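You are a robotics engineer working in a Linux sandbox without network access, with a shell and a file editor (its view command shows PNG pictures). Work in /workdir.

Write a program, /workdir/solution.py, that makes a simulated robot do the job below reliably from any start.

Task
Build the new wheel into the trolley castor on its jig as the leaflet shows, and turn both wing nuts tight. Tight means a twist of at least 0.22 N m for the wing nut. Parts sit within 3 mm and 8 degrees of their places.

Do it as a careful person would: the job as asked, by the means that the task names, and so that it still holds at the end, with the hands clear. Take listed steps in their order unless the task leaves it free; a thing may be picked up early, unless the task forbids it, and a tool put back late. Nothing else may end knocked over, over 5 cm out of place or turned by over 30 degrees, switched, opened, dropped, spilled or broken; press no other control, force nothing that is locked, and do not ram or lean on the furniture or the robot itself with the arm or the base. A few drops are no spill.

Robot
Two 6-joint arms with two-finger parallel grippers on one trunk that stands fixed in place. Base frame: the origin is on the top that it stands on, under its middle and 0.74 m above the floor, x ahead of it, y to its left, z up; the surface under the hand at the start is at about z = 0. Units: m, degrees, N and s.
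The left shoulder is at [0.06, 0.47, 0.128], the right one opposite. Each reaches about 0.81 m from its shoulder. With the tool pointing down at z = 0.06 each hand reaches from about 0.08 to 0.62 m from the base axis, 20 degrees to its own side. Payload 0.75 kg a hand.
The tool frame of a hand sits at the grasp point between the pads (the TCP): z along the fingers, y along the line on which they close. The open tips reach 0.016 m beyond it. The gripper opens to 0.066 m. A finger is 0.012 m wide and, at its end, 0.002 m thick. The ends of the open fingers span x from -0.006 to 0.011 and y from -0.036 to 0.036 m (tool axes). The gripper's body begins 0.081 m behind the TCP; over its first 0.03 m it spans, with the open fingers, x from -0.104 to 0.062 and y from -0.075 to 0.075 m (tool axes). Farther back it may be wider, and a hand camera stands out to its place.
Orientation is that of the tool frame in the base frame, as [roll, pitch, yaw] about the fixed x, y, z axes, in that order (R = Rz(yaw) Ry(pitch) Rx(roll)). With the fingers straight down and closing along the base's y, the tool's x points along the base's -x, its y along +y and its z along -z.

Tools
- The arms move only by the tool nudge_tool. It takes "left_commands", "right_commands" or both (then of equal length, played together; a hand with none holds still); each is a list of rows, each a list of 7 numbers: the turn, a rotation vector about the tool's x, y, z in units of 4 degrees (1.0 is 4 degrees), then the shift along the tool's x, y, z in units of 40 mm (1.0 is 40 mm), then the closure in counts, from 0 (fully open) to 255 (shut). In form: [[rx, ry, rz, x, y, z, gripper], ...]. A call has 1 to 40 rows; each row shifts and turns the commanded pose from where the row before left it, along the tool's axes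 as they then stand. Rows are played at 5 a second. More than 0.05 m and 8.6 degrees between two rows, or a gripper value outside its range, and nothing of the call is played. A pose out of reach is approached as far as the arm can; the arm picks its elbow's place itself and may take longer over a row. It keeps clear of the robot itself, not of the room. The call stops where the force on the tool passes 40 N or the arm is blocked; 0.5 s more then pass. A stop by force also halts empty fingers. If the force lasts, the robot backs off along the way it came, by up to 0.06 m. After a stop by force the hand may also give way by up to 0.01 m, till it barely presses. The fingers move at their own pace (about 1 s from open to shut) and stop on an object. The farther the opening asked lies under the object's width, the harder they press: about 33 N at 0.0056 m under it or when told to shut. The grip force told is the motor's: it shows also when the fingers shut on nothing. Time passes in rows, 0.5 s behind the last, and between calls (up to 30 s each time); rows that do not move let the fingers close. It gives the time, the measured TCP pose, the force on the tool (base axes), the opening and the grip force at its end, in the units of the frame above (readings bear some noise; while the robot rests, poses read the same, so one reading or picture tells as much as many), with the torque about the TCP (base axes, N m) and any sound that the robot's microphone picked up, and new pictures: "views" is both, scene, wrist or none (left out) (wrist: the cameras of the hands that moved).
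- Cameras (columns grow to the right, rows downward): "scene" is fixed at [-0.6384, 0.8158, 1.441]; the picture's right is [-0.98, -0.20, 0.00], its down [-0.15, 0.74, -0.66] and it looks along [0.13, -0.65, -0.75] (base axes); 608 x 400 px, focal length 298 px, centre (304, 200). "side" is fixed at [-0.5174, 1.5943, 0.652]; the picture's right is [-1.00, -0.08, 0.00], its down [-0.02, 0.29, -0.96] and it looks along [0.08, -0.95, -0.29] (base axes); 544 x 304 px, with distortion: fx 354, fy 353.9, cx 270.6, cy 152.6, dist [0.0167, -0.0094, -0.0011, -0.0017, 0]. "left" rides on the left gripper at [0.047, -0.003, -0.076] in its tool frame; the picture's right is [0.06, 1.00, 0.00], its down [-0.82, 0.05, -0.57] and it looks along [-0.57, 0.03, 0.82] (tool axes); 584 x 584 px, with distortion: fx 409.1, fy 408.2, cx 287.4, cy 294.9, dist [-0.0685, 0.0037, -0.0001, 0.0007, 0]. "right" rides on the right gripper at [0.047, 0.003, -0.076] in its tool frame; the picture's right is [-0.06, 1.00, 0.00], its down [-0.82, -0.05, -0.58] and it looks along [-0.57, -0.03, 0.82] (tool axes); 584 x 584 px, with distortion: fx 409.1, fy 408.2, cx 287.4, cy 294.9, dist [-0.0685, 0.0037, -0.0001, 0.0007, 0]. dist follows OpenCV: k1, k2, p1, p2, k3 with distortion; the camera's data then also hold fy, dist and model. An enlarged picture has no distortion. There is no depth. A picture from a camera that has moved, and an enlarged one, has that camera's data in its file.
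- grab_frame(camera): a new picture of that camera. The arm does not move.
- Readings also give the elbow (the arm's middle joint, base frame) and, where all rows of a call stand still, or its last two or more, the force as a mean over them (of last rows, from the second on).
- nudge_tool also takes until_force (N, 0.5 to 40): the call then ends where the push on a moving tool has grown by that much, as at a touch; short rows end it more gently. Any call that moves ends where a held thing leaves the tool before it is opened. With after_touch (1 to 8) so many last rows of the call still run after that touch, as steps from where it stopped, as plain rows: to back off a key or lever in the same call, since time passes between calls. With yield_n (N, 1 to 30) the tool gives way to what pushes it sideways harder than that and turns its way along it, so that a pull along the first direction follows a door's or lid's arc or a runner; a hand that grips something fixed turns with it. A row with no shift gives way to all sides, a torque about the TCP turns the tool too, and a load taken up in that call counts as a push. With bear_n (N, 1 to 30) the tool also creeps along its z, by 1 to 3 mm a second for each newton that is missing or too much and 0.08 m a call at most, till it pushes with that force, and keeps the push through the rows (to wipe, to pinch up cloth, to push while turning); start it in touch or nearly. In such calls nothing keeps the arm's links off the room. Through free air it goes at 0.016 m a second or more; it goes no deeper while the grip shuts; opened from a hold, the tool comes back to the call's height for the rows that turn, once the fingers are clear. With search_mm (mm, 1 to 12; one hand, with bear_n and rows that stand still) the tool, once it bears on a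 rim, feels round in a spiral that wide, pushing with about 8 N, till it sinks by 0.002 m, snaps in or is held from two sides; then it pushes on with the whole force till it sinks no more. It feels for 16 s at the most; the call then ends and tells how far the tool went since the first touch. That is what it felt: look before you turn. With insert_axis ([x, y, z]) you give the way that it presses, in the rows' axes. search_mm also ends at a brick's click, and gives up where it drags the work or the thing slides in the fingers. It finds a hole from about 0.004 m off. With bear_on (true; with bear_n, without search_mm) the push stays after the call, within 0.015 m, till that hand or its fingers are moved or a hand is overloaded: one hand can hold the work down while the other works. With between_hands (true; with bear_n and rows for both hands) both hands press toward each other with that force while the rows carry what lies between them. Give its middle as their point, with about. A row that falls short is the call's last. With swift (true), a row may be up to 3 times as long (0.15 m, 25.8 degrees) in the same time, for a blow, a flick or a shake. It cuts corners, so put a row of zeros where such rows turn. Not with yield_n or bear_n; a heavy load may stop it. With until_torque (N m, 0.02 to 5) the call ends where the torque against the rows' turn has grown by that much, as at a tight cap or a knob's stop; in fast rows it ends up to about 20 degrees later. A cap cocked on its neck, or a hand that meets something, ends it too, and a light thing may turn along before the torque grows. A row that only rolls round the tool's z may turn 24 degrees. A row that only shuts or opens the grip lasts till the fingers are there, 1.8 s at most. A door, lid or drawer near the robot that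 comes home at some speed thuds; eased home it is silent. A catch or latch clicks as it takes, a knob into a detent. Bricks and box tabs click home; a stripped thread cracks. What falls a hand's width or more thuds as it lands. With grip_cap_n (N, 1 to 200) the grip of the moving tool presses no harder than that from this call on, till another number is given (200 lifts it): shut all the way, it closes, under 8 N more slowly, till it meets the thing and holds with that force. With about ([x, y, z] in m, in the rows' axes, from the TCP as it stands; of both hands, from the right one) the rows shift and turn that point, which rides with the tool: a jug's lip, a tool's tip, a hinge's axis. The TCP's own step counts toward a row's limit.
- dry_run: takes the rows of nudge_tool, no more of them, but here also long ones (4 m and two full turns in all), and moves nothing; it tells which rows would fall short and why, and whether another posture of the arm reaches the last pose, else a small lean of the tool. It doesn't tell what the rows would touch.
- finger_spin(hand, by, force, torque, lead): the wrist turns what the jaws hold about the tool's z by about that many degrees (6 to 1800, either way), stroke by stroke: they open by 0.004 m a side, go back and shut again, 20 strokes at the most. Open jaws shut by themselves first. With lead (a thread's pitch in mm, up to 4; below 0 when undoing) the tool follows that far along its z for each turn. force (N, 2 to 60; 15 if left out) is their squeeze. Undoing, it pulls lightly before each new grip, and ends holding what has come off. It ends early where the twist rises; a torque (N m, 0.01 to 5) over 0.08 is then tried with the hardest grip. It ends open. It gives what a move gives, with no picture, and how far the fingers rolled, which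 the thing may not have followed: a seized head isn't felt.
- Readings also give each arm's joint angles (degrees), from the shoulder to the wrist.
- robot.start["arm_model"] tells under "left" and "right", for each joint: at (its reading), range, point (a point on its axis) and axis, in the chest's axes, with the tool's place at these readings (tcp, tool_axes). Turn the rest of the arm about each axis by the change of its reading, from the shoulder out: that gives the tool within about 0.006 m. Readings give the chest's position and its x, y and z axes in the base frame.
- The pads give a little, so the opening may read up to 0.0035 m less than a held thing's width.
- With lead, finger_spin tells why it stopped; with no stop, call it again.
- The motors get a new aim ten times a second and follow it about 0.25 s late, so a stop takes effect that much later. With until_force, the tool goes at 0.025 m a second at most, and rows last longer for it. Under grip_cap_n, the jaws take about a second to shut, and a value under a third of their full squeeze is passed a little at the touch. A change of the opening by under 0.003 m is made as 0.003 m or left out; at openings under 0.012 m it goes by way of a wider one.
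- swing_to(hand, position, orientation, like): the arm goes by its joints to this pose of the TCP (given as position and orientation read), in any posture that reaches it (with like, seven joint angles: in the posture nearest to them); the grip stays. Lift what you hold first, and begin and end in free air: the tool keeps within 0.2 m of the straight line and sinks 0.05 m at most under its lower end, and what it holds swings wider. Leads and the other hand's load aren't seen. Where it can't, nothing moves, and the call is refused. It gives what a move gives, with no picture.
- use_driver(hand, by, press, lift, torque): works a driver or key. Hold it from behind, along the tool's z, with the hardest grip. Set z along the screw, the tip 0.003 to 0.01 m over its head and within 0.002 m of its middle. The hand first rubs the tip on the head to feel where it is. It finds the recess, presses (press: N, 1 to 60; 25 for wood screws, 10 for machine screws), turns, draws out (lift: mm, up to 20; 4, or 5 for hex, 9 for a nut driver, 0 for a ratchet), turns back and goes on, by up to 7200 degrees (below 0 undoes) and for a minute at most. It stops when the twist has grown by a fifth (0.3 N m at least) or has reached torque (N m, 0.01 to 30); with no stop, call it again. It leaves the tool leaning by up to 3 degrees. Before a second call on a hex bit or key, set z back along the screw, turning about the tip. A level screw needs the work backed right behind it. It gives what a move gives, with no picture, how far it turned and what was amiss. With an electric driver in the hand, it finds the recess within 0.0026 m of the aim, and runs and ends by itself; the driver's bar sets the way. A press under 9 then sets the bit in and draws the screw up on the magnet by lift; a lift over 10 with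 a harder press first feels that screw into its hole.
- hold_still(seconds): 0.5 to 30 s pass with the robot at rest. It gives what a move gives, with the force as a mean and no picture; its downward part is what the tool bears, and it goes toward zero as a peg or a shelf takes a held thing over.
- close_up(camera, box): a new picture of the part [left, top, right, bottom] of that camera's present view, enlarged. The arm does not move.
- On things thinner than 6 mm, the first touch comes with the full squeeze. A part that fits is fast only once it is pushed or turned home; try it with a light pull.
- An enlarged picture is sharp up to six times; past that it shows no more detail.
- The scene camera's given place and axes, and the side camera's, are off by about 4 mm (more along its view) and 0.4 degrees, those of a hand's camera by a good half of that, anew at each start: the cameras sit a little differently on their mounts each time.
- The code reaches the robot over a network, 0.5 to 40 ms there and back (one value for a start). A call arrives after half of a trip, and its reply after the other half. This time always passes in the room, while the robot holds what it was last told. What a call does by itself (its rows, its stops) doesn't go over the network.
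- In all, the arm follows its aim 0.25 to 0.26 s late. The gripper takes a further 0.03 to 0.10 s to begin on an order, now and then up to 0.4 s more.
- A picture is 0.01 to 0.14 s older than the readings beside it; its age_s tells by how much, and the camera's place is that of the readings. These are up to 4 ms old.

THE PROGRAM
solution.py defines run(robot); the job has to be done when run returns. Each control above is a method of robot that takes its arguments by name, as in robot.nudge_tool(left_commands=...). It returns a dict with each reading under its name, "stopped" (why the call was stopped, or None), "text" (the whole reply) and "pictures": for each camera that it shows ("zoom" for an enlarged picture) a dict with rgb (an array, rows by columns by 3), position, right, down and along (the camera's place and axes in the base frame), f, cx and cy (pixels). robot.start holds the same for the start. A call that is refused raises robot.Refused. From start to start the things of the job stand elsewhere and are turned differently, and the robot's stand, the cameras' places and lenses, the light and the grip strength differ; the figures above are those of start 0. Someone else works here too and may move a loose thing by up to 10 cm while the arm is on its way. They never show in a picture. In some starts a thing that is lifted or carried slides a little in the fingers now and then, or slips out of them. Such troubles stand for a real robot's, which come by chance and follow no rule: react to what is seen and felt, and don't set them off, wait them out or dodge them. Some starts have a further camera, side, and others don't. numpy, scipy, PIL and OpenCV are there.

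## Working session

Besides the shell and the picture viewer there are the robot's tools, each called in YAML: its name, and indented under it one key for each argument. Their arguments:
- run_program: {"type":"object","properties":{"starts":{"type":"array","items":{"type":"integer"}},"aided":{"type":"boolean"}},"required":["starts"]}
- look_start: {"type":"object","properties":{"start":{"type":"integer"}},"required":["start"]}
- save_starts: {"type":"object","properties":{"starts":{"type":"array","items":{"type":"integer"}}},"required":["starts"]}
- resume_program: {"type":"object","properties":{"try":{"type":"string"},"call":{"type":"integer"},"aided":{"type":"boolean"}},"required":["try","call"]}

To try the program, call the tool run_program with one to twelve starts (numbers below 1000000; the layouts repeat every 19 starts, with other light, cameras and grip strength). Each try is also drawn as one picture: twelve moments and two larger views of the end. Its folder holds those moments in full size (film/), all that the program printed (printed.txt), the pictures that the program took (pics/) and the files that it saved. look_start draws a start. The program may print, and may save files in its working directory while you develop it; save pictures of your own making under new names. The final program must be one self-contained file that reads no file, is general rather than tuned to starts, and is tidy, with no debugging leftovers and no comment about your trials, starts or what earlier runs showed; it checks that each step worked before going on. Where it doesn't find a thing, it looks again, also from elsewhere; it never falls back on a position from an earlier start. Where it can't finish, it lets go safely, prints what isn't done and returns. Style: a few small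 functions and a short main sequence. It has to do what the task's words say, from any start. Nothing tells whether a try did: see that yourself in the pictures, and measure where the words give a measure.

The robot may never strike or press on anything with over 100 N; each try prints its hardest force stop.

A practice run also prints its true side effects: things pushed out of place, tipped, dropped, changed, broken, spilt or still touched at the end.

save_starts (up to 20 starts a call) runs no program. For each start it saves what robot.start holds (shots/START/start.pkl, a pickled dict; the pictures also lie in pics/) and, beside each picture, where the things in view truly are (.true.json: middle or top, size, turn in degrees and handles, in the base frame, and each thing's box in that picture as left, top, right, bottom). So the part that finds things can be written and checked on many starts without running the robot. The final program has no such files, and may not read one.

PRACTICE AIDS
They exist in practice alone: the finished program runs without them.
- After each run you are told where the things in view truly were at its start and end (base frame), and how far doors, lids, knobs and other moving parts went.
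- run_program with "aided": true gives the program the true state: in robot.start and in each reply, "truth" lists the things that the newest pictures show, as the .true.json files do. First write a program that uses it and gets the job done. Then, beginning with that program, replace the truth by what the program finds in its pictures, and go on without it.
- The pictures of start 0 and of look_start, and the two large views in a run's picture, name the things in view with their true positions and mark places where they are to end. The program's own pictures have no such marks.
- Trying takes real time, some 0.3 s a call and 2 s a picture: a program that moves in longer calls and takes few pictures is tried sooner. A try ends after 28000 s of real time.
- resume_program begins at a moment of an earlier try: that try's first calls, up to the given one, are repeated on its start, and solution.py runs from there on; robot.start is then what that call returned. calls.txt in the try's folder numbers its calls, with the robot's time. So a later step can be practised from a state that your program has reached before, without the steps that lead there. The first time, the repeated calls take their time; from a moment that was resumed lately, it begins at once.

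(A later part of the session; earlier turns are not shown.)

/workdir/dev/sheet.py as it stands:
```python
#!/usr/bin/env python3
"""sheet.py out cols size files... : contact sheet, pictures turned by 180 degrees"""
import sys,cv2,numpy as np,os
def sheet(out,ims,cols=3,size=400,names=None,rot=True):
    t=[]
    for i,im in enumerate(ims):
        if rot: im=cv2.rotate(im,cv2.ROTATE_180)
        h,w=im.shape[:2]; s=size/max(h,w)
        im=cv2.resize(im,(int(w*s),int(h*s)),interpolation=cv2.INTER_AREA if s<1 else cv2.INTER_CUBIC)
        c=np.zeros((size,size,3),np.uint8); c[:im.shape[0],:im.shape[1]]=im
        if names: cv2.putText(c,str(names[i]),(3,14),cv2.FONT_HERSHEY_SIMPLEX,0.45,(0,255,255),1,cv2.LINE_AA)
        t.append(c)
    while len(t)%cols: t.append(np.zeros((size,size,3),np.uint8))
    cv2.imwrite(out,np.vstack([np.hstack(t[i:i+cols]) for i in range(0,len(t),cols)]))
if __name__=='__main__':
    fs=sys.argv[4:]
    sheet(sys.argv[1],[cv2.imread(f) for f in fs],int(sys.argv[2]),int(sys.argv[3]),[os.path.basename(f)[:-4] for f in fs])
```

View /workdir/pics/f1141.png

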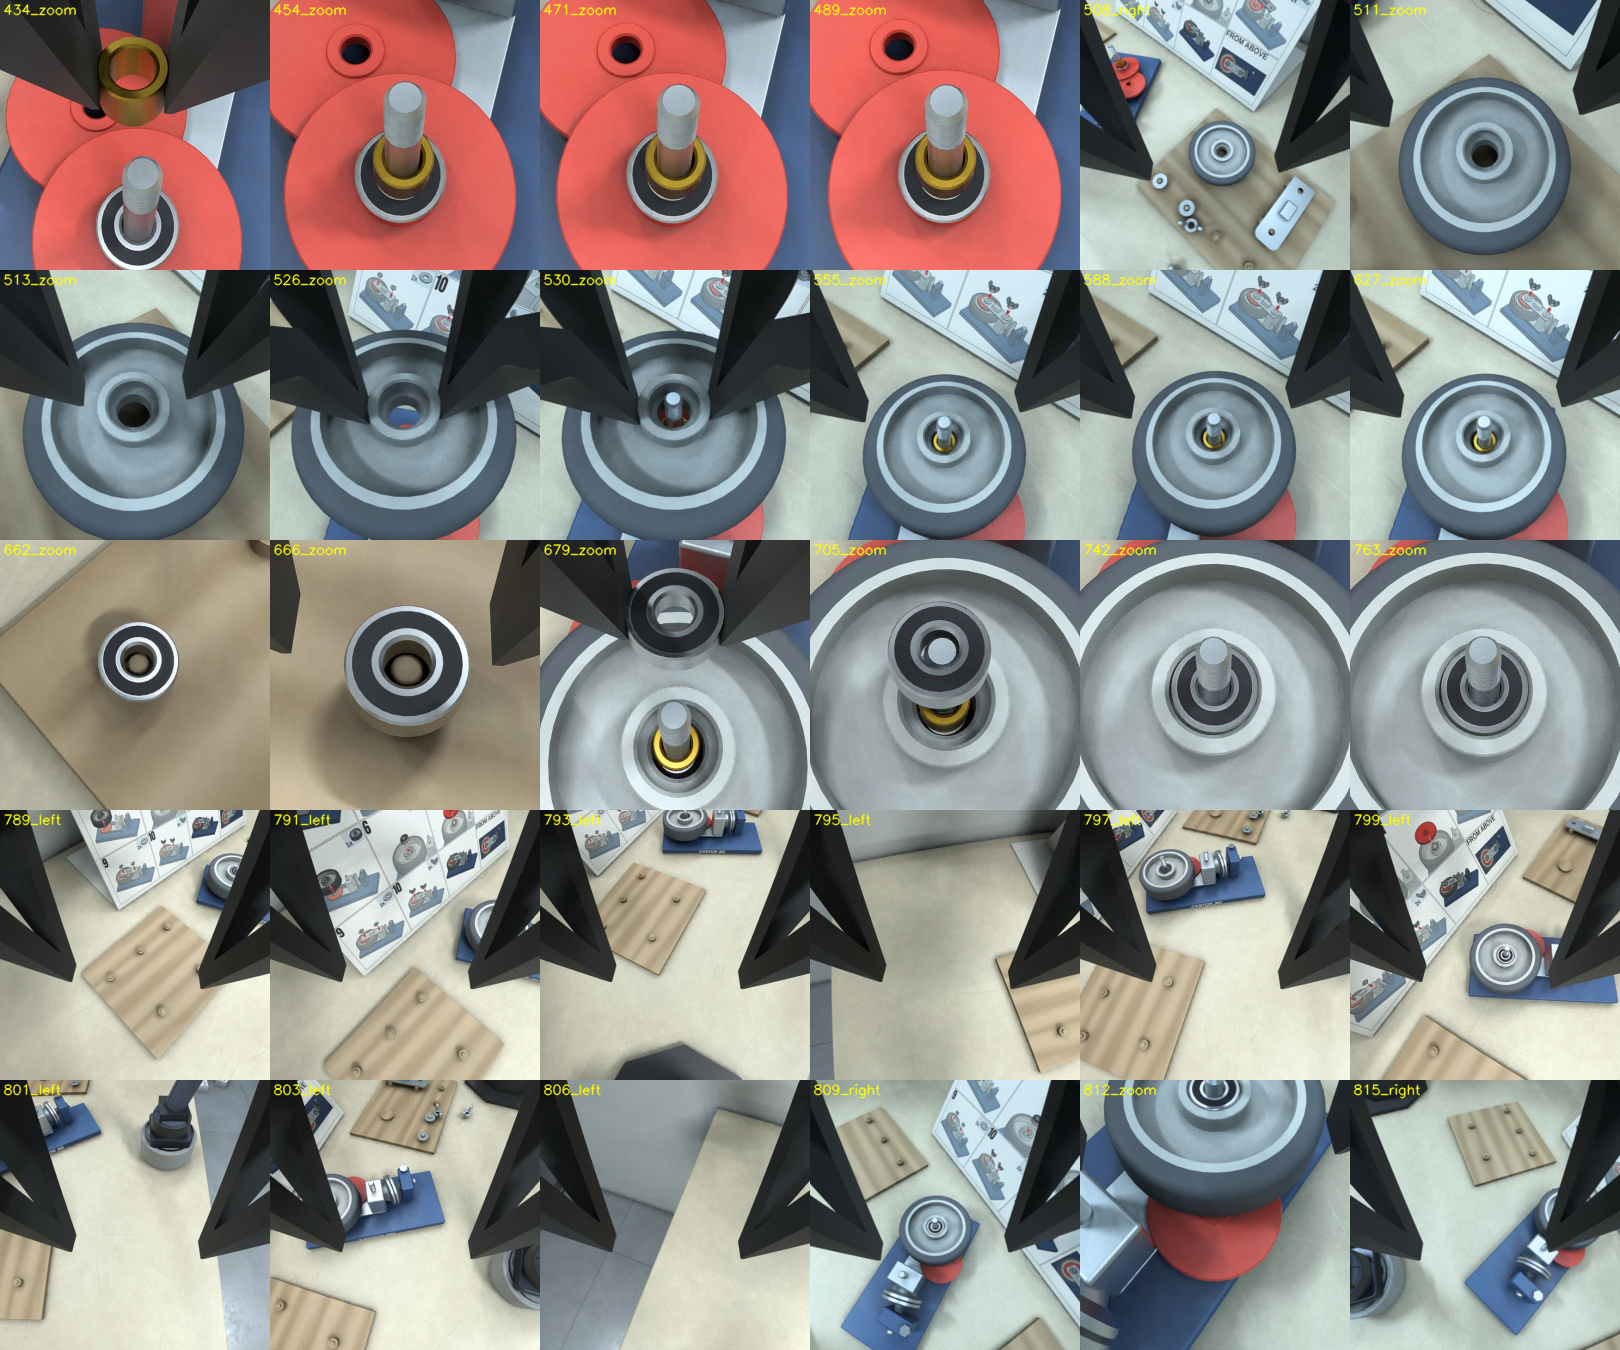

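View /workdir/pics/f1151.png

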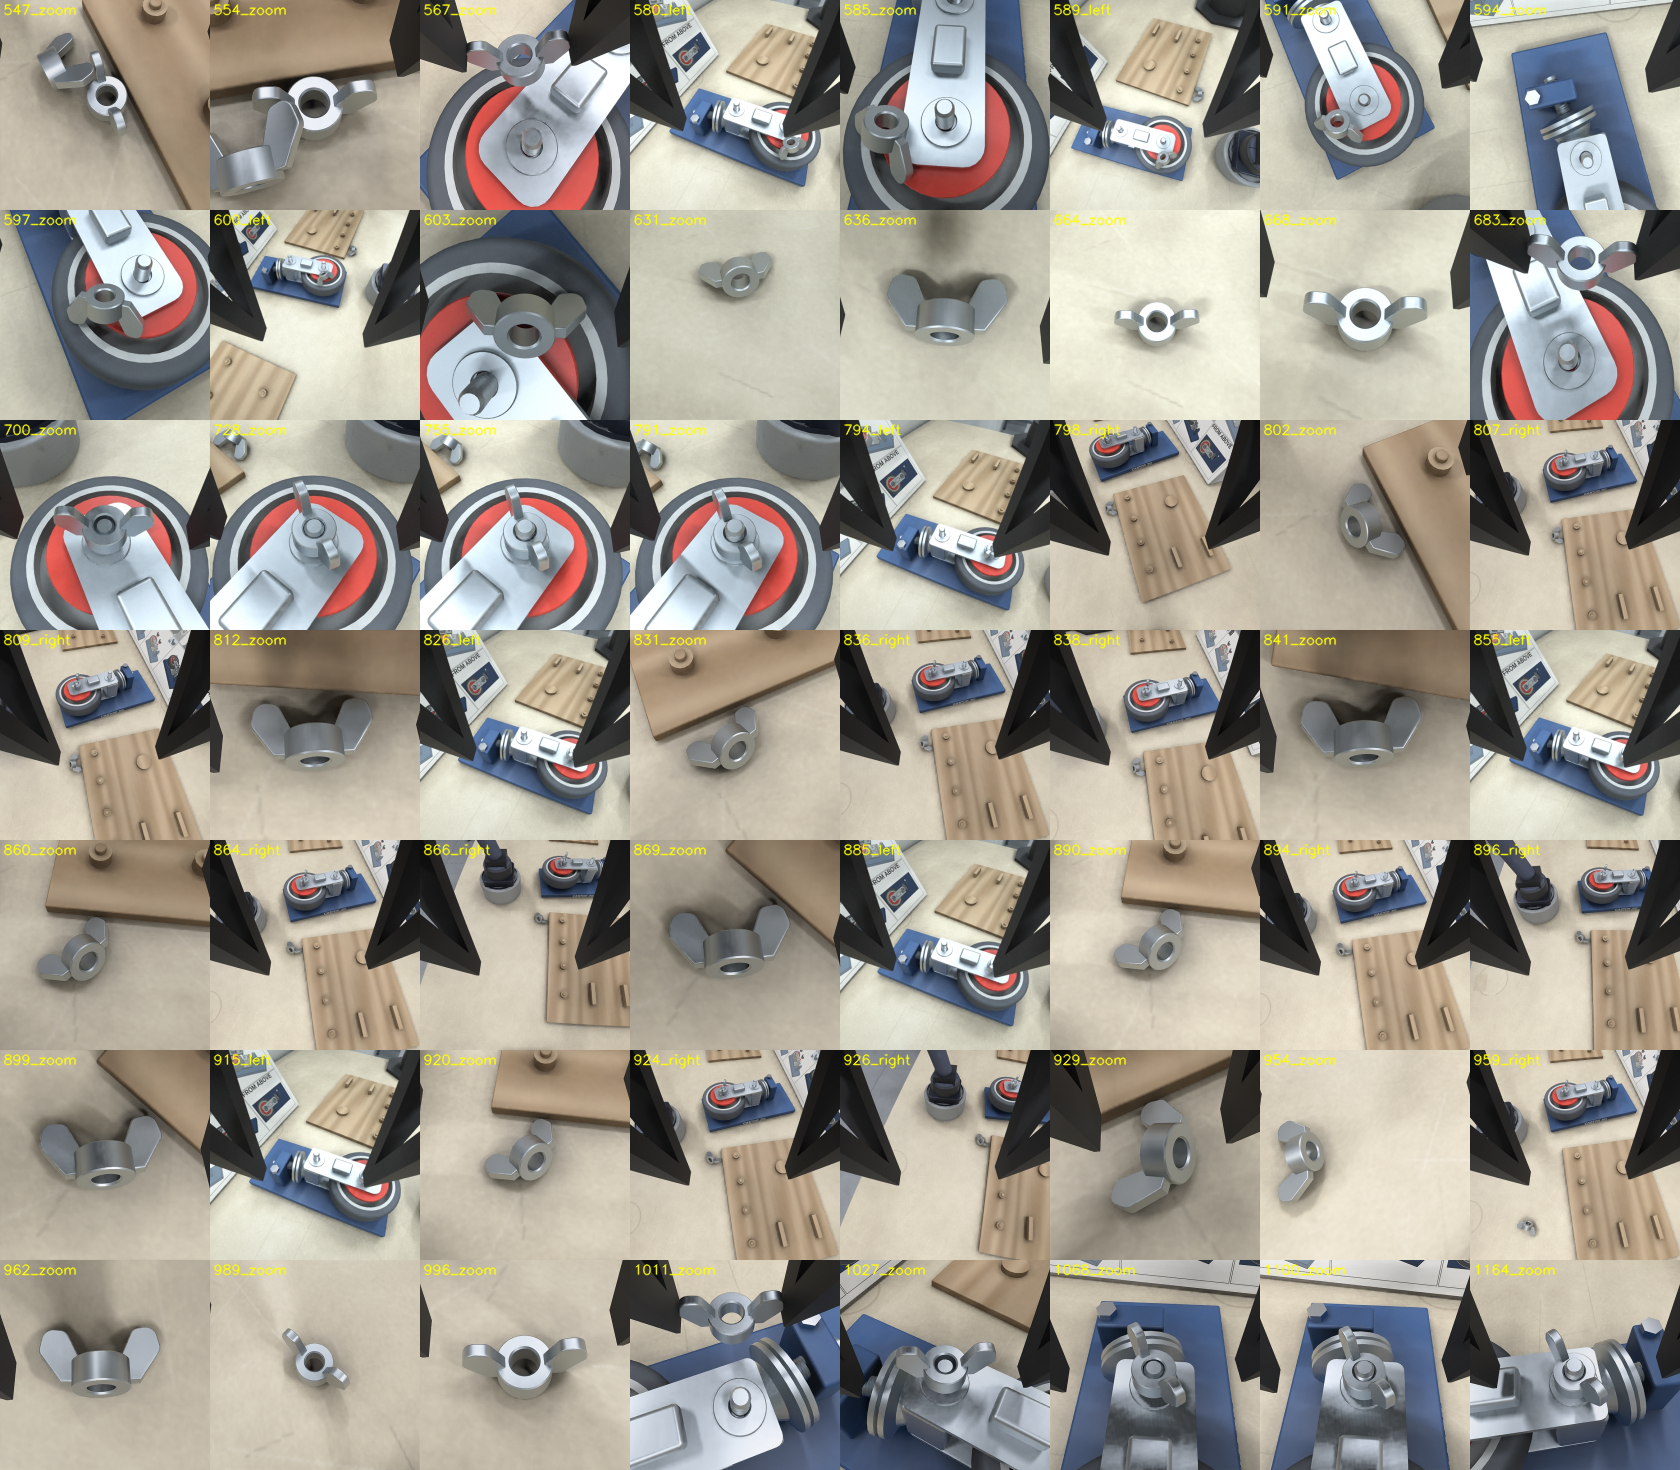

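```bash
cd /workdir && sed -n 16,42p /tmp/map1141 | tr '\n' ' '; python3 dev/sheet.py pics/f1141.png 6 270 $(sed -n 17,40p /tmp/map1141 | cut -d: -f2 | sed 's#^#runs/048_start1141/pics/#'); sed -n 355,400p solution.py; sed -n 470,484p solution.py; sed -n 570,595p solution.py; grep -n "JIG_BLOCKS =" -A5 solution.py
```

```text
33:043_right.png 35:045_right.png 38:049_left.png 41:053_zoom.png 45:057_zoom.png 57:072_zoom.png 62:078_right.png 66:083_zoom.png 71:089_left.png 74:093_zoom.png 76:096_zoom.png 80:101_zoom.png 84:105_zoom.png 98:121_zoom.png 115:139_zoom.png 177:207_zoom.png 214:247_zoom.png 240:274_zoom.png 244:279_zoom.png 256:291_zoom.png 272:308_zoom.png 304:342_zoom.png 329:368_zoom.png 351:391_zoom.png 374:415_left.png 377:419_zoom.png 381:423_zoom.png 
WING = np.array([(8.8, 2.1), (11.7, 2.1), (18.8, 12.3), (17.4, 17.6), (15.6, 18.9), (12.3, 18.9), (10.3, 17.6),
                 (6.5, 9.8)])
HOLES = 35.0        # from the side plate's lug to either hole; its x points to the stud's hole


def tube(eye, radius, height, rings):
    """A round body: the rings on the face that is seen, its wall's flanks, and its other end."""
    flip = eye[2] < height / 2
    side, rise = norm(eye[:2]), (-eye[2] if flip else eye[2] - height)
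    span = 2 * np.degrees(np.arccos(min(radius / side, 1)))
    wall = height * (side - radius) / norm(eye)
    if rise > side / 8:
        edges = [circle(ring, height) for ring in rings]
    else:
        edges = [circle(radius - 0.4, height, facing=eye, span=span)]
    if wall > 2.5:
        edges.append(circle(radius - 0.3, 0.2, facing=eye, span=span))
        edges.append(flanks(radius, 0.8, height - 0.8, eye, count=int(wall / 1.3)))
    edges = np.vstack(edges)
    if flip:
        edges[:, 2] = height - edges[:, 2]
    return edges


def guard_outline(eye):
    return np.vstack([circle(28.9, 4.8), circle(8.2, 6.0), circle(4.2, 5.7)])


def bearing_outline(eye):
    return tube(eye, 10.95, 7.0, (9.52, 6.22))


def spacer_outline(eye):
    return tube(eye, 6.95, 12.0, (6.41, 4.95))


def washer_outline(eye):
    return tube(eye, 11.0, 2.0, (10.6, 4.72))


def wheel_outline(eye):
    return np.vstack([circle(ring, 26.0) for ring in (38.83, 35.19, 15.65, 12.3)])


def plate_outline(eye):
GUARD = Kind("thread guard", guard_outline, is_red, size=(29, 6), grip=(58, 0.5, 13), level=10, face=[circle(20, 5)])
BEARING = Kind("bearing", bearing_outline, is_steel, size=(11, 7), grip=(22, 2, 13), level=10, face=[circle(8, 7)],
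               turns=[(0, 0)] + all_round(32, 360, 30) + all_round(58, 360, 20))
SPACER = Kind("brass spacer", spacer_outline, is_brass, size=(7, 12), grip=(14, 4, 10.5), level=4,
              face=[circle(6, z) for z in (2, 6, 10)], turns=[(0, 0)] + all_round(90, 180, 12))
WHEEL = Kind("wheel", wheel_outline, is_steel, size=(48, 26), grip=(31.4, 19, 26), level=10, face=[circle(37, 25)])
PLATE = Kind("side plate", plate_outline, is_steel, size=(53, 12), grip=(16, 5, 8), level=14, yaws=(0, 180),
             face=[line((-45, y, 3), (45, y, 3)) for y in (-13, 13)], turns=all_round(0, 360, 5))
WASHER = Kind("washer", washer_outline, is_steel, size=(11, 2), grip=(22, -3.5, 14), level=12, face=[circle(8, 2)],
              turns=[(0, 0)] + all_round(28, 360, 45) + all_round(50, 360, 24))
NUT = Kind("wing nut", nut_outline, is_steel, size=(19, 20), grip=(37.6, 10.5, 0), level=3, yaws=(90, 270),
           face=[circle(6.5, 6), line((10, 0, 8), (15, 0, 17), 8), line((-10, 0, 8), (-15, 0, 17), 8)],
           turns=chain(*[all_round(tilt, 180, 10) for tilt in (0, 180)],
                       *[all_round(tilt, 360, 12) for tilt in (64, 90, 122, 150)]))

def disc(radius):
    return cv2.getStructuringElement(cv2.MORPH_ELLIPSE, (2 * radius + 1,) * 2)


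def blobs(view, kind, jig):
    """Places on the table with a patch of the part's colour and size that does not belong to something broader."""
    step = 2 * MM
    grid = plan_grid(np.r_[view.camera.t[:2], kind.level + kind.height / 2], 0.36, step)
    pixels = view.pixels(grid)
    images = view.free, kind.colour(view), view.warmth
    free, colour, warmth = (view.sample(image.astype(np.float32), pixels) for image in images)
    near = (view.camera.t[2] > np.linalg.norm((grid - view.camera.t)[..., :2], axis=2)) & (grid[..., 0] < 0.51)
    width = min(kind.radius, 0.008 + kind.radius / 2) / step
    inner, outer = (cv2.GaussianBlur(colour * free, (0, 0), k * width) for k in (0.6, 1.6))
    score = inner - outer
    peaks = (score == cv2.dilate(score, disc(3))) & (score > 0.1) & near
    if kind.colour is is_steel and kind.radius < 0.02:
        blue = (warmth < -0.3) & np.any(np.abs(jig.inverse()(grid)) > [0.115, 0.055, 1], axis=2)
        cool, seen = (cv2.filter2D(image * free, -1, disc(8)) for image in (np.maximum(colour, blue), 1))
        peaks &= cv2.dilate(np.uint8(cool > np.maximum(0.85 * seen, 150)), disc(12)) == 0
    return [grid[tuple(at)] for at in sorted(np.argwhere(peaks), key=lambda at: -score[tuple(at)])[:14]]


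# ---------------------------------------------------------------- the arms

OPENING = 66.0 * MM
302:JIG_BLOCKS = [(-110, 110, -50, 50, 12), (-78, 22, -18, 18, 24), (0, 22, -18, 18, 62), (22, 42, -12, 31, 62),
303-              (42, 68, -3, 37, 56), (52, 64, 25, 37, 62)] + [(x - 4, x + 4, -4, 4, TIP) for x in (AXLE, STUD)]
304-PLATE_BLOCKS = [(-78, 23, -18, 18, 65.5), (-36, -14, -8, 8, 74)]
305-
306-
307-def on_jig(x, z, yaw=0.0):
```

View /workdir/pics/f1141.png

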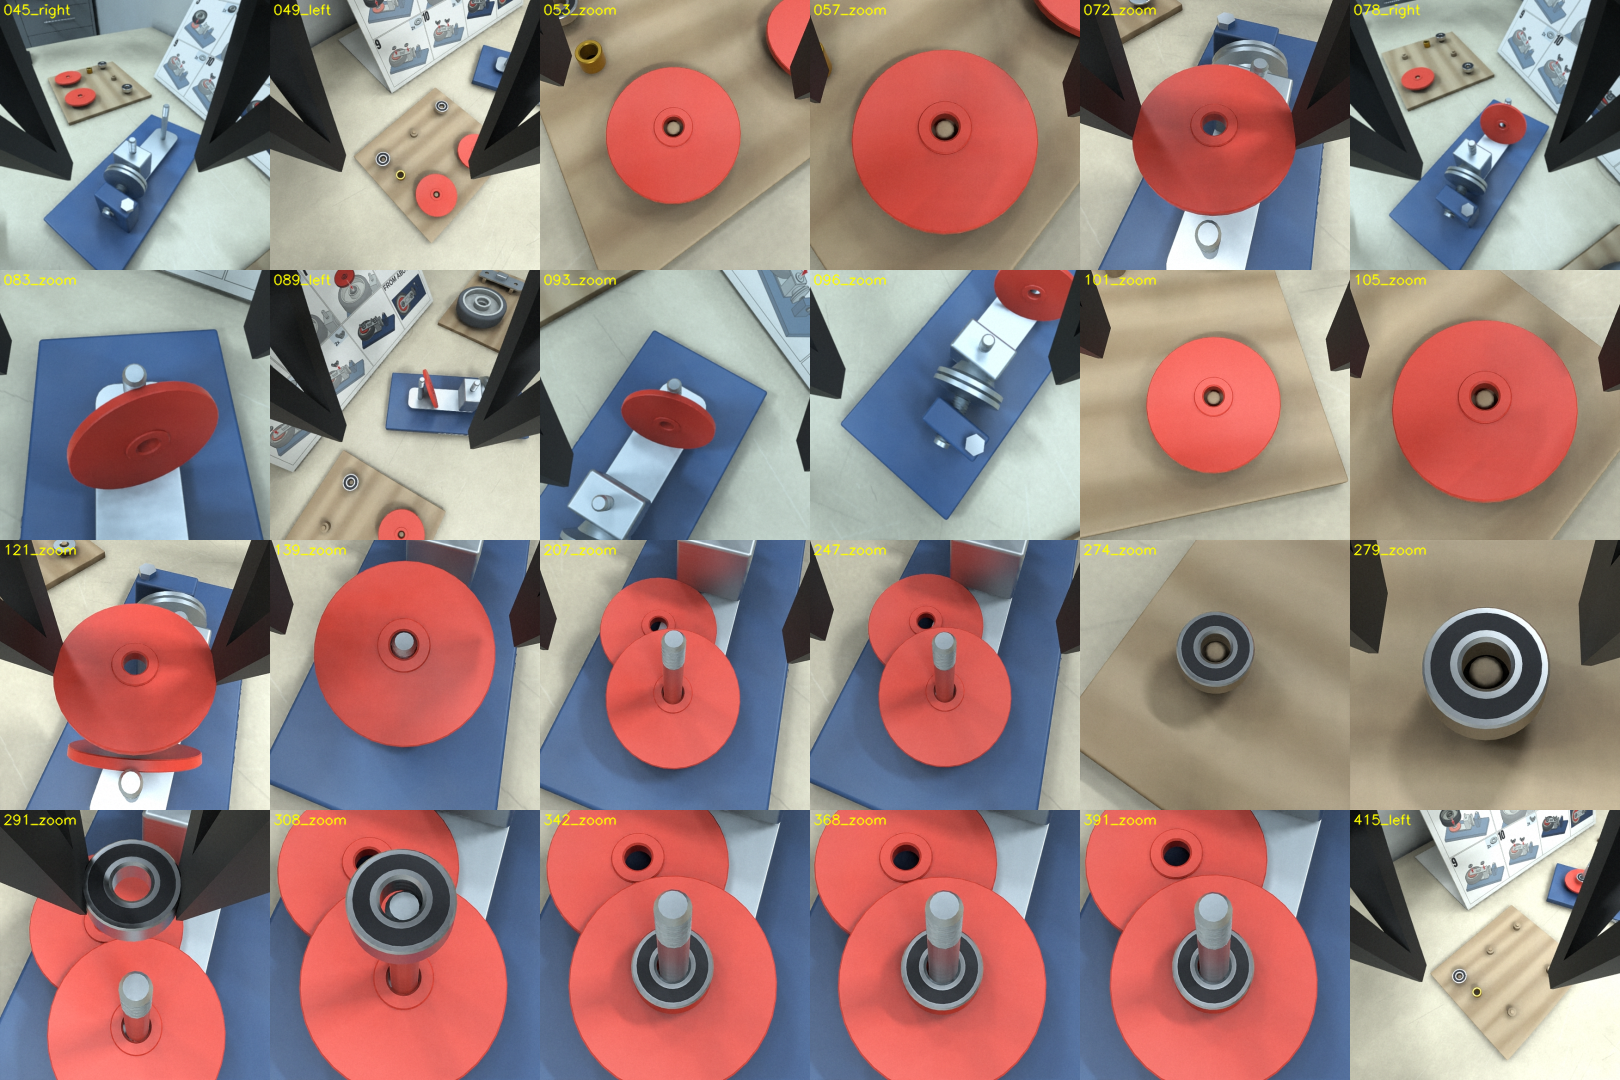

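save_starts:
  starts: [1141,1151]

```text
shots/1141: start.pkl, pics/000_scene.true.json, pics/000_right.true.json, pics/000_left.true.json, pics/000_side.true.json
shots/1151: start.pkl, pics/000_scene.true.json, pics/000_right.true.json, pics/000_left.true.json, pics/000_side.true.json
```

```bash
cd /workdir && python3 - <<'EOF'
L=[l.split() for l in open('runs/048_start1151/calls.txt')]
for a,b in ((494,585),(755,900)):
    print(' '.join(f"{L[i][0]}:{float(L[i][1])-float(L[i-1][1]):.1f}{'' if L[i][3]=='nudge_tool' else L[i][3][0].upper()}" for i in range(a-1,b)));print()
EOF
sed 's#shots/950#shots/1141#; s#LEAFLET\[:10\]#LEAFLET[:0]#' runs/044_start950/solution.py > solution.py; tail -9 solution.py
```

```text
494:0.0C 495:1.3 496:0.7 497:6.0 498:4.4 499:0.0G 500:1.5D 501:2.3 502:1.2 503:0.0C 504:0.7D 505:0.0D 506:1.2 507:4.1 508:1.2 509:0.0C 510:0.8 511:0.7 512:0.7 513:0.8 514:0.7 515:0.7 516:0.9 517:2.2 518:0.1D 519:1.1 520:3.8 521:0.8 522:0.0C 523:2.0 524:0.7 525:0.8 526:0.7 527:0.7 528:0.7 529:0.8 530:1.3 531:0.8 532:4.5 533:4.0 534:0.0G 535:0.1D 536:4.6 537:0.7 538:0.7 539:0.0C 540:1.3 541:0.7 542:4.4 543:0.0G 544:5.0 545:0.0C 546:15.5 547:0.1C 548:13.3D 549:3.5 550:0.1C 551:2.2D 552:3.2 553:0.0G 554:5.8 555:1.1 556:0.0C 557:1.1 558:0.8 559:0.7 560:0.7 561:0.8 562:0.9 563:2.1 564:0.2D 565:1.1 566:8.5 567:3.2 568:1.7 569:0.7 570:0.8 571:0.7 572:0.7 573:0.8 574:0.7 575:0.7 576:0.7 577:1.0 578:1.5 579:2.4D 580:1.1 581:4.2 582:0.9 583:0.0C 584:3.2 585:3.0

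755:0.0G 756:3.7 757:1.8 758:0.0C 759:0.8 760:0.7 761:0.7 762:0.8 763:0.7 764:0.7 765:1.1 766:1.2 767:0.9 768:1.1 769:1.8 770:4.3 771:4.0 772:0.0G 773:4.0 774:0.1D 775:7.6 776:1.1 777:0.0C 778:0.8D 779:0.9 780:6.0 781:0.0G 782:1.0 783:0.0G 784:3.8 785:1.7 786:0.0C 787:0.8 788:0.8 789:0.7 790:0.7 791:0.7 792:0.8 793:1.1 794:1.3 795:1.2 796:1.1 797:1.7 798:4.4 799:3.9 800:0.0G 801:4.1 802:0.1D 803:6.3 804:1.0 805:0.1C 806:0.7D 807:1.0 808:4.5 809:0.0G 810:1.8 811:0.0G 812:3.4 813:1.7 814:0.0C 815:1.1 816:0.7 817:0.8 818:0.7 819:0.8 820:0.7 821:1.1 822:1.3 823:1.2 824:1.3 825:1.3 826:0.7 827:3.8 828:3.9 829:0.0G 830:4.1 831:0.0D 832:6.4 833:0.9 834:0.0C 835:0.7D 836:1.0 837:4.7 838:0.0G 839:1.0 840:0.0G 841:3.0 842:1.7 843:0.0C 844:1.0 845:0.7 846:0.8 847:0.7 848:0.8 849:0.7 850:1.1 851:1.4 852:1.1 853:1.3 854:1.1 855:0.8 856:3.7 857:4.0 858:0.0G 859:4.0 860:0.1D 861:6.3 862:0.9 863:0.1C 864:0.7D 865:0.9 866:4.7 867:0.0G 868:1.7 869:0.0G 870:6.6 871:1.5 872:0.0C 873:0.9 874:0.7 875:0.7 876:0.7 877:0.8 878:0.7 879:1.1 880:2.2 881:0.1D 882:1.7 883:8.0 884:1.7 885:0.7 886:0.8 887:0.7 888:0.7 889:0.7 890:0.8 891:0.7 892:1.1 893:1.3 894:1.2 895:0.1D 896:0.9 897:0.1C 898:2.1D 899:1.0 900:3.3


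def run(robot):
    robot = Logged(robot); now = robot.start
    robot.start = _pickle.load(open('/workdir/shots/1141/start.pkl', 'rb'))
    bench = Bench(robot)
    for arm in bench.arms: arm.read(now)
    bench.jig = get_bearings(bench.arms)
    bench.built = [(k, on_jig(x, z)) for k, x, z in LEAFLET[:0]]; bench.busy = bench.arms[0]
    checkpoint(bench, step=10)
```

resume_program:
  try: "048_start1141"
  call: 1
  aided: false

```text
start 1141: the program ran to its end; ended at 83 s after 36 calls; force stops 0; side effects: none; picture: runs/050_start1141/film.png
truly, at the start (base frame, m): castor fork middle [0.253, -0.038, 0.041], turned -153.0 degrees; thread guard middle [0.229, 0.251, 0.019], turned 92.0 degrees; thread guard middle [0.233, 0.161, 0.019], turned 92.0 degrees; ball bearing middle [0.318, 0.275, 0.02], turned 92.0 degrees; ball bearing middle [0.324, 0.145, 0.02], turned 92.0 degrees; brass spacer middle [0.283, 0.27, 0.014], turned 70.0 degrees; new trolley wheel middle [0.302, -0.245, 0.027], turned 89.0 degrees; fork side plate middle [0.295, -0.365, 0.026], turned -1.0 degrees; wheel board middle [0.271, -0.3, 0.01], turned -91.0 degrees; castor leaflet middle [0.502, -0.028, 0.133], turned -91.0 degrees; hub parts board middle [0.276, 0.208, 0.01], turned -88.0 degrees
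truly, at the end (base frame, m): castor fork middle [0.253, -0.038, 0.041], turned -153.0 degrees; thread guard middle [0.229, 0.251, 0.019], turned 92.0 degrees; thread guard middle [0.233, 0.161, 0.019], turned 92.0 degrees; new trolley wheel middle [0.302, -0.245, 0.027], turned 89.0 degrees; fork side plate middle [0.295, -0.365, 0.026], turned -1.0 degrees; flat washer middle [0.212, -0.204, 0.017], turned 89.0 degrees; flat washer middle [0.211, -0.259, 0.017], turned 89.0 degrees; wing nut middle [0.14, -0.308, 0.01], turned -114.0 degrees; wing nut middle [0.199, -0.279, 0.018], turned -64.0 degrees; wheel board middle [0.271, -0.3, 0.01], turned -91.0 degrees; hub parts board middle [0.276, 0.208, 0.01], turned -88.0 degrees
```

```bash
cd /workdir && sed 's#shots/950#shots/1151#' runs/044_start950/solution.py > solution.py
```

```text
(no output)
```

resume_program:
  try: "048_start1151"
  call: 1
  aided: false

```text
start 1151: the program ran to its end; ended at 80 s after 36 calls; force stops 0; side effects: none; picture: runs/051_start1151/film.png
truly, at the start (base frame, m): castor fork middle [0.212, 0.023, 0.041], turned 1.0 degrees; thread guard middle [0.201, 0.361, 0.019], turned 85.0 degrees; thread guard middle [0.193, 0.271, 0.019], turned 85.0 degrees; ball bearing middle [0.293, 0.372, 0.02], turned 85.0 degrees; ball bearing middle [0.28, 0.243, 0.02], turned 85.0 degrees; new trolley wheel middle [0.218, -0.168, 0.026], turned 126.0 degrees; fork side plate middle [0.216, -0.274, 0.026], turned -5.0 degrees; castor leaflet middle [0.453, 0.058, 0.133], turned -94.0 degrees; wheel board middle [0.197, -0.207, 0.01], turned -95.0 degrees; hub parts board middle [0.242, 0.312, 0.01], turned -95.0 degrees
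truly, at the end (base frame, m): castor fork middle [0.212, 0.023, 0.041], turned 1.0 degrees; thread guard middle [0.201, 0.361, 0.019], turned 85.0 degrees; thread guard middle [0.193, 0.271, 0.019], turned 85.0 degrees; ball bearing middle [0.293, 0.372, 0.02], turned 85.0 degrees; ball bearing middle [0.28, 0.243, 0.02], turned 85.0 degrees; new trolley wheel middle [0.218, -0.168, 0.026], turned 126.0 degrees; fork side plate middle [0.216, -0.274, 0.026], turned -5.0 degrees; flat washer middle [0.147, -0.106, 0.017], turned 85.0 degrees; flat washer middle [0.142, -0.161, 0.017], turned 85.0 degrees; hub parts board middle [0.242, 0.312, 0.01], turned -95.0 degrees; wheel board middle [0.197, -0.207, 0.01], turned -95.0 degrees; castor leaflet middle [0.453, 0.058, 0.133], turned -94.0 degrees; small bathroom cleaner bottle middle [0.253, 0.506, -0.229], turned 175.0 degrees
```

```bash
cd /workdir && cp final_048.py solution.py && ls runs/05*/state*
```

```text
runs/050_start1141/state_36.pkl
runs/051_start1151/state_36.pkl
```

```bash
cd /workdir && cmp solution.py final_048.py && echo same && wc -l solution.py && ls src dev | head -150 && ls runs | tail -30
```

```text
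same
1839 solution.py
dev:
build.sh
calib.pkl
core.py
ds.py
dv.py
ed.py
ef.py
final.sh
hook.py
jigposes.pkl
kin.py
lf1.py
lf2.py
lf3.py
lf4.py
lf5.py
lf6.py
lf7.py
lib0.py
mk.sh
mkfull.sh
ns.sh
nt.sh
resume.sh
rp.py
sheet.py
t1.py
t10.py
t11.py
t12.py
t2.py
t3.py
t4.py
t5.py
t6.py
t7.py
t8.py
t9.py
tq.py
tr.py
tx.py
u1.py
u10.py
u11.py
u12.py
u13.py
u14.py
u15.py
u16.py
u2.py
u3.py
u4.py
u5.py
u6.py
u7.py
u8.py
u9.py
w1.py
w2.py
w3.py
x1.py
y1.py
y2.py
y3.py
y4.py
y5.py
y6.py
y7.py
y8.py
y9.py
z1.py
z10.py
z2.py
z3.py
z4.py
z5.py
z6.py
z7.py
z8.py
z9.py
z9b.py

src:
10_base.py
20_view.py
30_jig.py
35_parts.py
40_arm.py
50_calib.py
60_find.py
70_handle.py
72_fit.py
75_nut.py
80_steps.py
90_main.py
041_start953
041_start956
041_start957
041_start958
041_start959
041_start960
041_start961
041_start962
041_start963
041_start966
041_start967
042_start950
044_start950
045_start950
046_start950
047_start950
048_start1140
048_start1141
048_start1142
048_start1144
048_start1145
048_start1148
048_start1151
048_start1153
048_start1154
048_start1155
048_start1157
048_start1158
050_start1141
051_start1151
```

```bash
cd /workdir && cat src/35_parts.py && cat dev/resume.sh dev/final.sh
```

```text
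# ---------------------------------------------------------------- the parts
# Each part's own frame stands in the middle of its foot, with z up its bore.

WING = np.array([(8.8, 2.1), (11.7, 2.1), (18.8, 12.3), (17.4, 17.6), (15.6, 18.9), (12.3, 18.9), (10.3, 17.6),
                 (6.5, 9.8)])
HOLES = 35.0        # from the side plate's lug to either hole; its x points to the stud's hole


def tube(eye, radius, height, rings):
    """A round body: the rings on the face that is seen, its wall's flanks, and its other end."""
    flip = eye[2] < height / 2
    side, rise = norm(eye[:2]), (-eye[2] if flip else eye[2] - height)
    span = 2 * np.degrees(np.arccos(min(radius / side, 1)))
    wall = height * (side - radius) / norm(eye)
    if rise > side / 8:
        edges = [circle(ring, height) for ring in rings]
    else:
        edges = [circle(radius - 0.4, height, facing=eye, span=span)]
    if wall > 2.5:
        edges.append(circle(radius - 0.3, 0.2, facing=eye, span=span))
        edges.append(flanks(radius, 0.8, height - 0.8, eye, count=int(wall / 1.3)))
    edges = np.vstack(edges)
    if flip:
        edges[:, 2] = height - edges[:, 2]
    return edges


def guard_outline(eye):
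    return np.vstack([circle(28.9, 4.8), circle(8.2, 6.0), circle(4.2, 5.7)])


def bearing_outline(eye):
    return tube(eye, 10.95, 7.0, (9.52, 6.22))


def spacer_outline(eye):
    return tube(eye, 6.95, 12.0, (6.41, 4.95))


def washer_outline(eye):
    return tube(eye, 11.0, 2.0, (10.6, 4.72))


def wheel_outline(eye):
    return np.vstack([circle(ring, 26.0) for ring in (38.83, 35.19, 15.65, 12.3)])


def plate_outline(eye):
    edges = [line((-44, y, 3), (44, y, 3)) for y in (-18.1, 18.1)]
    for x, corner in ((-53, 9), (48, 4)):
        edges.append(line((x, corner - 18, 3), (x, 18 - corner, 3), 12))
        for side in (-1, 1):
            arc = circle(corner, 3, np.sign(x) * 44, 4, (np.sign(x), side), 90)
            edges.append(arc + [0, side * (18.1 - corner), 0, 0, 0, 0])
    edges += [circle(4.45, 3.0, x) for x in (-HOLES, HOLES)] + [slab(rectangle(-11.3, 11.3, 7.8), 11.6, 11.6, eye)]
    return np.vstack(edges)


def inside_nut(points):
    x, y, z = np.moveaxis(points, -1, 0)
    inside = (np.abs(y) < 1.7) & (np.abs(x) > 6.5)
    for a, b in zip(WING[:-1], WING[1:]):
        inside &= (b[0] - a[0]) * (z - a[1]) - (b[1] - a[1]) * (np.abs(x) - a[0]) > 0.3 * norm(b - a)
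    return inside | (np.hypot(x, y) < 8.3) & (np.hypot(x, y) > 5.2) & (np.abs(z - 4.5) < 4.1)


def nut_outline(eye):
    edges = [tube(eye, 8.9, 9.0, (8.57, 4.93))]
    for a, b in zip(WING[:-1], WING[1:]):
        for side in (-1, 1):
            wall_seen = (b[1] - a[1]) * (side * eye[0] - a[0]) - (b[0] - a[0]) * (eye[2] - a[1]) > 0
            for y in (-1.9, 1.9):
                if wall_seen or y * (eye[1] - y) > 0:
                    edges.append(line((side * a[0], y, a[1]), (side * b[0], y, b[1]), max(1, round(norm(b - a) / 1.6))))
    edges = np.vstack(edges)
    rays = edges[:, None, :3] + np.arange(1, 25, 1.2)[:, None] * unit(eye - edges[:, None, :3])
    return edges[~inside_nut(rays).any(1)]


def is_steel(view):
    return (view.warmth < -0.09) & (view.warmth > -0.42) | (view.rgb.min(2) > 235)


def is_red(view):
    return (view.warmth > 0.3) & (view.green < -0.15)


def is_brass(view):
    return (view.warmth > 0.28) & (view.green > 0.1)


class Kind:
    """What is known of one kind of part (mm)."""

    def __init__(self, name, outline, colour, size, grip, face, level, turns=((0, 0),), yaws=range(0, 360, 15)):
        self.name, self.outline, self.colour = name, outline, colour
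        self.radius, self.height = np.array(size) * MM
        self.middle = UP * self.height / 2
        self.grain = min(self.radius, 14 * MM + self.radius / 5) / 22     # the step of a search for it
        # The fingers' opening on it, the height of their ends over its foot, and their opening to press it down.
        self.width, self.hold, self.rim = np.array(grip) * MM
        self.yaws = yaws                # the ways in which the hand can stand to it
        self.face = np.vstack(face)[:, :3] * MM     # points of its surface that show its colour
        self.level = level * MM         # about how high its foot lies in store
        self.turns = [about(UP, yaw) @ about(X, tilt) for yaw, tilt in turns]     # the ways in which it can lie

    def hull(self, pose):
        """Points round the whole of the part."""
        if self.outline is plate_outline:
            return pose(np.array([(x, y, z) for x in (-53, 48) for y in (-18, 18) for z in (0, 6)]) * MM)
        return pose(np.vstack([circle(self.radius / MM, z, count=16)[:, :3] for z in (0, self.height / MM)]) * MM)


def all_round(tilt, period, step):
    return [(yaw, tilt) for yaw in range(0, period, step)]


GUARD = Kind("thread guard", guard_outline, is_red, size=(29, 6), grip=(58, 0.5, 13), level=10, face=[circle(20, 5)])
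BEARING = Kind("bearing", bearing_outline, is_steel, size=(11, 7), grip=(22, 2, 13), level=10, face=[circle(8, 7)],
               turns=[(0, 0)] + all_round(32, 360, 30) + all_round(58, 360, 20))
SPACER = Kind("brass spacer", spacer_outline, is_brass, size=(7, 12), grip=(14, 4, 10.5), level=4,
              face=[circle(6, z) for z in (2, 6, 10)], turns=[(0, 0)] + all_round(90, 180, 12))
WHEEL = Kind("wheel", wheel_outline, is_steel, size=(48, 26), grip=(31.4, 19, 26), level=10, face=[circle(37, 25)])
PLATE = Kind("side plate", plate_outline, is_steel, size=(53, 12), grip=(16, 5, 8), level=14, yaws=(0, 180),
             face=[line((-45, y, 3), (45, y, 3)) for y in (-13, 13)], turns=all_round(0, 360, 5))
WASHER = Kind("washer", washer_outline, is_steel, size=(11, 2), grip=(22, -3.5, 14), level=12, face=[circle(8, 2)],
              turns=[(0, 0)] + all_round(28, 360, 45) + all_round(50, 360, 24))
NUT = Kind("wing nut", nut_outline, is_steel, size=(19, 20), grip=(37.6, 10.5, 0), level=3, yaws=(90, 270),
           face=[circle(6.5, 6), line((10, 0, 8), (15, 0, 17), 8), line((-10, 0, 8), (-15, 0, 17), 8)],
           turns=chain(*[all_round(tilt, 180, 10) for tilt in (0, 180)],
                       *[all_round(tilt, 360, 12) for tilt in (64, 90, 122, 150)]))


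def refine(view, kind, pose, start=1.0, doubt=(10, 10, 10, 6, 6, 10)):
    """Fit a part's pose closely."""
    pixel = 1 / (MM * view.scale(pose.t))
    size = start * kind.radius / MM / 12
    return fit(view, kind.outline, pose, [max(size * k, 2 * pixel, 0.25) for k in (1.5, 1, 0.6, 0.35, 0.2)], doubt)


def has_colour(view, kind, pose):
    face = pose(kind.face)
    face = face[view.shows(face)]
    if len(face) < 5:
        return False
    share = view.sample(kind.colour(view).astype(np.float32), view.pixels(face)[:, None]).mean()
    return share > (0.25 if kind is NUT else 0.6)


def home_in(view, kind, pose, half):
    """The best fit of a part that lies about as in a pose, but up to `half` aside and a little nearer or farther."""
    sight = pose(kind.middle) - view.camera.t
    poses = [pose.moved(share * sight) for share in np.linspace(-0.075, 0.075, 7)]
    step = max(kind.grain / 2, 0.8 / view.scale(pose.t))
    starts = match(view, kind.outline, poses, half, step)[:3]
    return max((refine(view, kind, start, 0.5) for start in starts), key=merit)


def merit(pose):
    return pose.support * min(pose.seen / 40, 1)


def likelihood(pose):
    return merit(pose) + 0.1 * (pose.tilt < 5)


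def promise(kind, pose):
    """How much a fit from afar promises. The outline of a leaning ring fits much else."""
    return pose.support * (pose.seen > 20) * ({WASHER: 0.53, BEARING: 0.7}.get(kind, 1) if pose.tilt > 20 else 1)


def recognise(view, kind, point, half, closely=False):
    """The best pose for a part whose middle is seen within `half` of a point, or None.

    Steel that leans may mirror the table, so from close by a good outline counts without the colour.
    """
    poses = [Pose(R, point - R @ kind.middle) for R in kind.turns]
    ranked = match(view, kind.outline, poses, half, max(kind.grain, 0.8 / view.scale(point)))
    upright = next(pose for pose in ranked if pose.tilt < 1)
    ranked = [pose for pose in ranked[:4] if pose.score > 0.75 * ranked[0].score]
    fits = [refine(view, kind, pose) for pose in ranked + [upright] * (upright not in ranked)]
    if closely:
        fits += [home_in(view, kind, pose, 3 * MM) for pose in ranked] + [home_in(view, kind, poses[0], half)]
    fits = [pose for pose in fits if has_colour(view, kind, pose) or closely and pose.tilt > 20 and merit(pose) > 0.75]
    return max(fits, key=likelihood if closely else lambda pose: promise(kind, pose), default=None)


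def polish(view, kind, part):
    """Try a fit mirrored about the line of sight and turned a little each way, and keep the best."""
    for degrees in (14, 7):
        turns = [about(axis, degrees) for axis in (X, -X, Y, -Y, UP, -UP)] + [about(unit(part.t - view.camera.t), 180)]
        poses = [Pose(R @ part.R, part(kind.middle) - R @ part.R @ kind.middle) for R in turns]
        part = max([part] + [home_in(view, kind, pose, 3 * MM) for pose in poses], key=likelihood)
    return part


def identify(view, kind, point):
    """The pose of a part near a point in a close picture, or None where there is none for sure."""
    part = recognise(view, kind, point, 18 * MM, closely=True)
    if part and likelihood(part) < (0.8 if kind is NUT else 0.9):
        again = recognise(view, kind, part(kind.middle), 8 * MM, closely=True)
        part = polish(view, kind, max(part, again or part, key=likelihood))
    if part and kind is PLATE:
        part = max(part, refine(view, kind, part @ flat_pose(0 * X, 180), 0.3), key=merit)
    note("identify", kind=kind, pose=part)  # dev
    if not part or merit(part) < (0.62 if kind is NUT else 0.68) or part(kind.face)[:, 2].min() < -6 * MM:
        return None
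    doubtful = kind in (WASHER, BEARING) and likelihood(part) < 1
    return None if doubtful and not is_ring(view, part, point) else part


def is_ring(view, ring, point):
    """Whether what looks like a ring shows its face, and is not just the hub of a wing nut near a point."""
    nut, sight = identify(view, NUT, point), unit(ring.t - view.camera.t)
    hub = nut and min(norm(np.cross(sight, nut(z * MM * UP) - ring(2 * MM * UP))) for z in (0, 9)) < 4 * MM
    return abs(sight @ ring.axis) > 0.3 and not hub


def disc(radius):
    return cv2.getStructuringElement(cv2.MORPH_ELLIPSE, (2 * radius + 1,) * 2)


def blobs(view, kind, jig):
    """Places on the table with a patch of the part's colour and size that does not belong to something broader."""
    step = 2 * MM
    grid = plan_grid(np.r_[view.camera.t[:2], kind.level + kind.height / 2], 0.36, step)
    pixels = view.pixels(grid)
    images = view.free, kind.colour(view), view.warmth
    free, colour, warmth = (view.sample(image.astype(np.float32), pixels) for image in images)
    near = (view.camera.t[2] > np.linalg.norm((grid - view.camera.t)[..., :2], axis=2)) & (grid[..., 0] < 0.51)
    width = min(kind.radius, 0.008 + kind.radius / 2) / step
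    inner, outer = (cv2.GaussianBlur(colour * free, (0, 0), k * width) for k in (0.6, 1.6))
    score = inner - outer
    peaks = (score == cv2.dilate(score, disc(3))) & (score > 0.1) & near
    if kind.colour is is_steel and kind.radius < 0.02:
        blue = (warmth < -0.3) & np.any(np.abs(jig.inverse()(grid)) > [0.115, 0.055, 1], axis=2)
        cool, seen = (cv2.filter2D(image * free, -1, disc(8)) for image in (np.maximum(colour, blue), 1))
        peaks &= cv2.dilate(np.uint8(cool > np.maximum(0.85 * seen, 150)), disc(12)) == 0
    return [grid[tuple(at)] for at in sorted(np.argwhere(peaks), key=lambda at: -score[tuple(at)])[:14]]


#!/bin/bash
# resume.sh RUNDIR CALL [last step] : solution.py goes on from that checkpoint
cd /workdir; dev/build.sh; cat src/[0-8]*.py dev/hook.py > solution.py
cat >> solution.py <<EOF


def run(robot):
    robot = Logged(robot)
    bench, extra = restore(robot, '/workdir/runs/$1/state_$2.pkl')
    try:
        for step in LEAFLET[len(bench.built):${3:-11}]:
            note("=====", kind=step[0]); checkpoint(bench, step=len(bench.built))
            build_in(bench, *step); bench.built.append((step[0], on_jig(*step[1:])))
        checkpoint(bench, step=len(bench.built))
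    except Exception:
        _tb.print_exc(file=__import__('sys').stdout)
    withdraw(bench, step[0])
EOF
python3 -m py_compile solution.py
#!/bin/bash
# final.sh : the finished solution.py
cd /workdir; cat src/*.py | grep -v '  # dev$' > solution.py; python3 -m py_compile solution.py
awk 'length>120{print "long", FNR}' solution.py; grep -n -E "note\(|sample\(\"|checkpoint|Logged|truth|open\(|pickle" solution.py; wc -l solution.py
```

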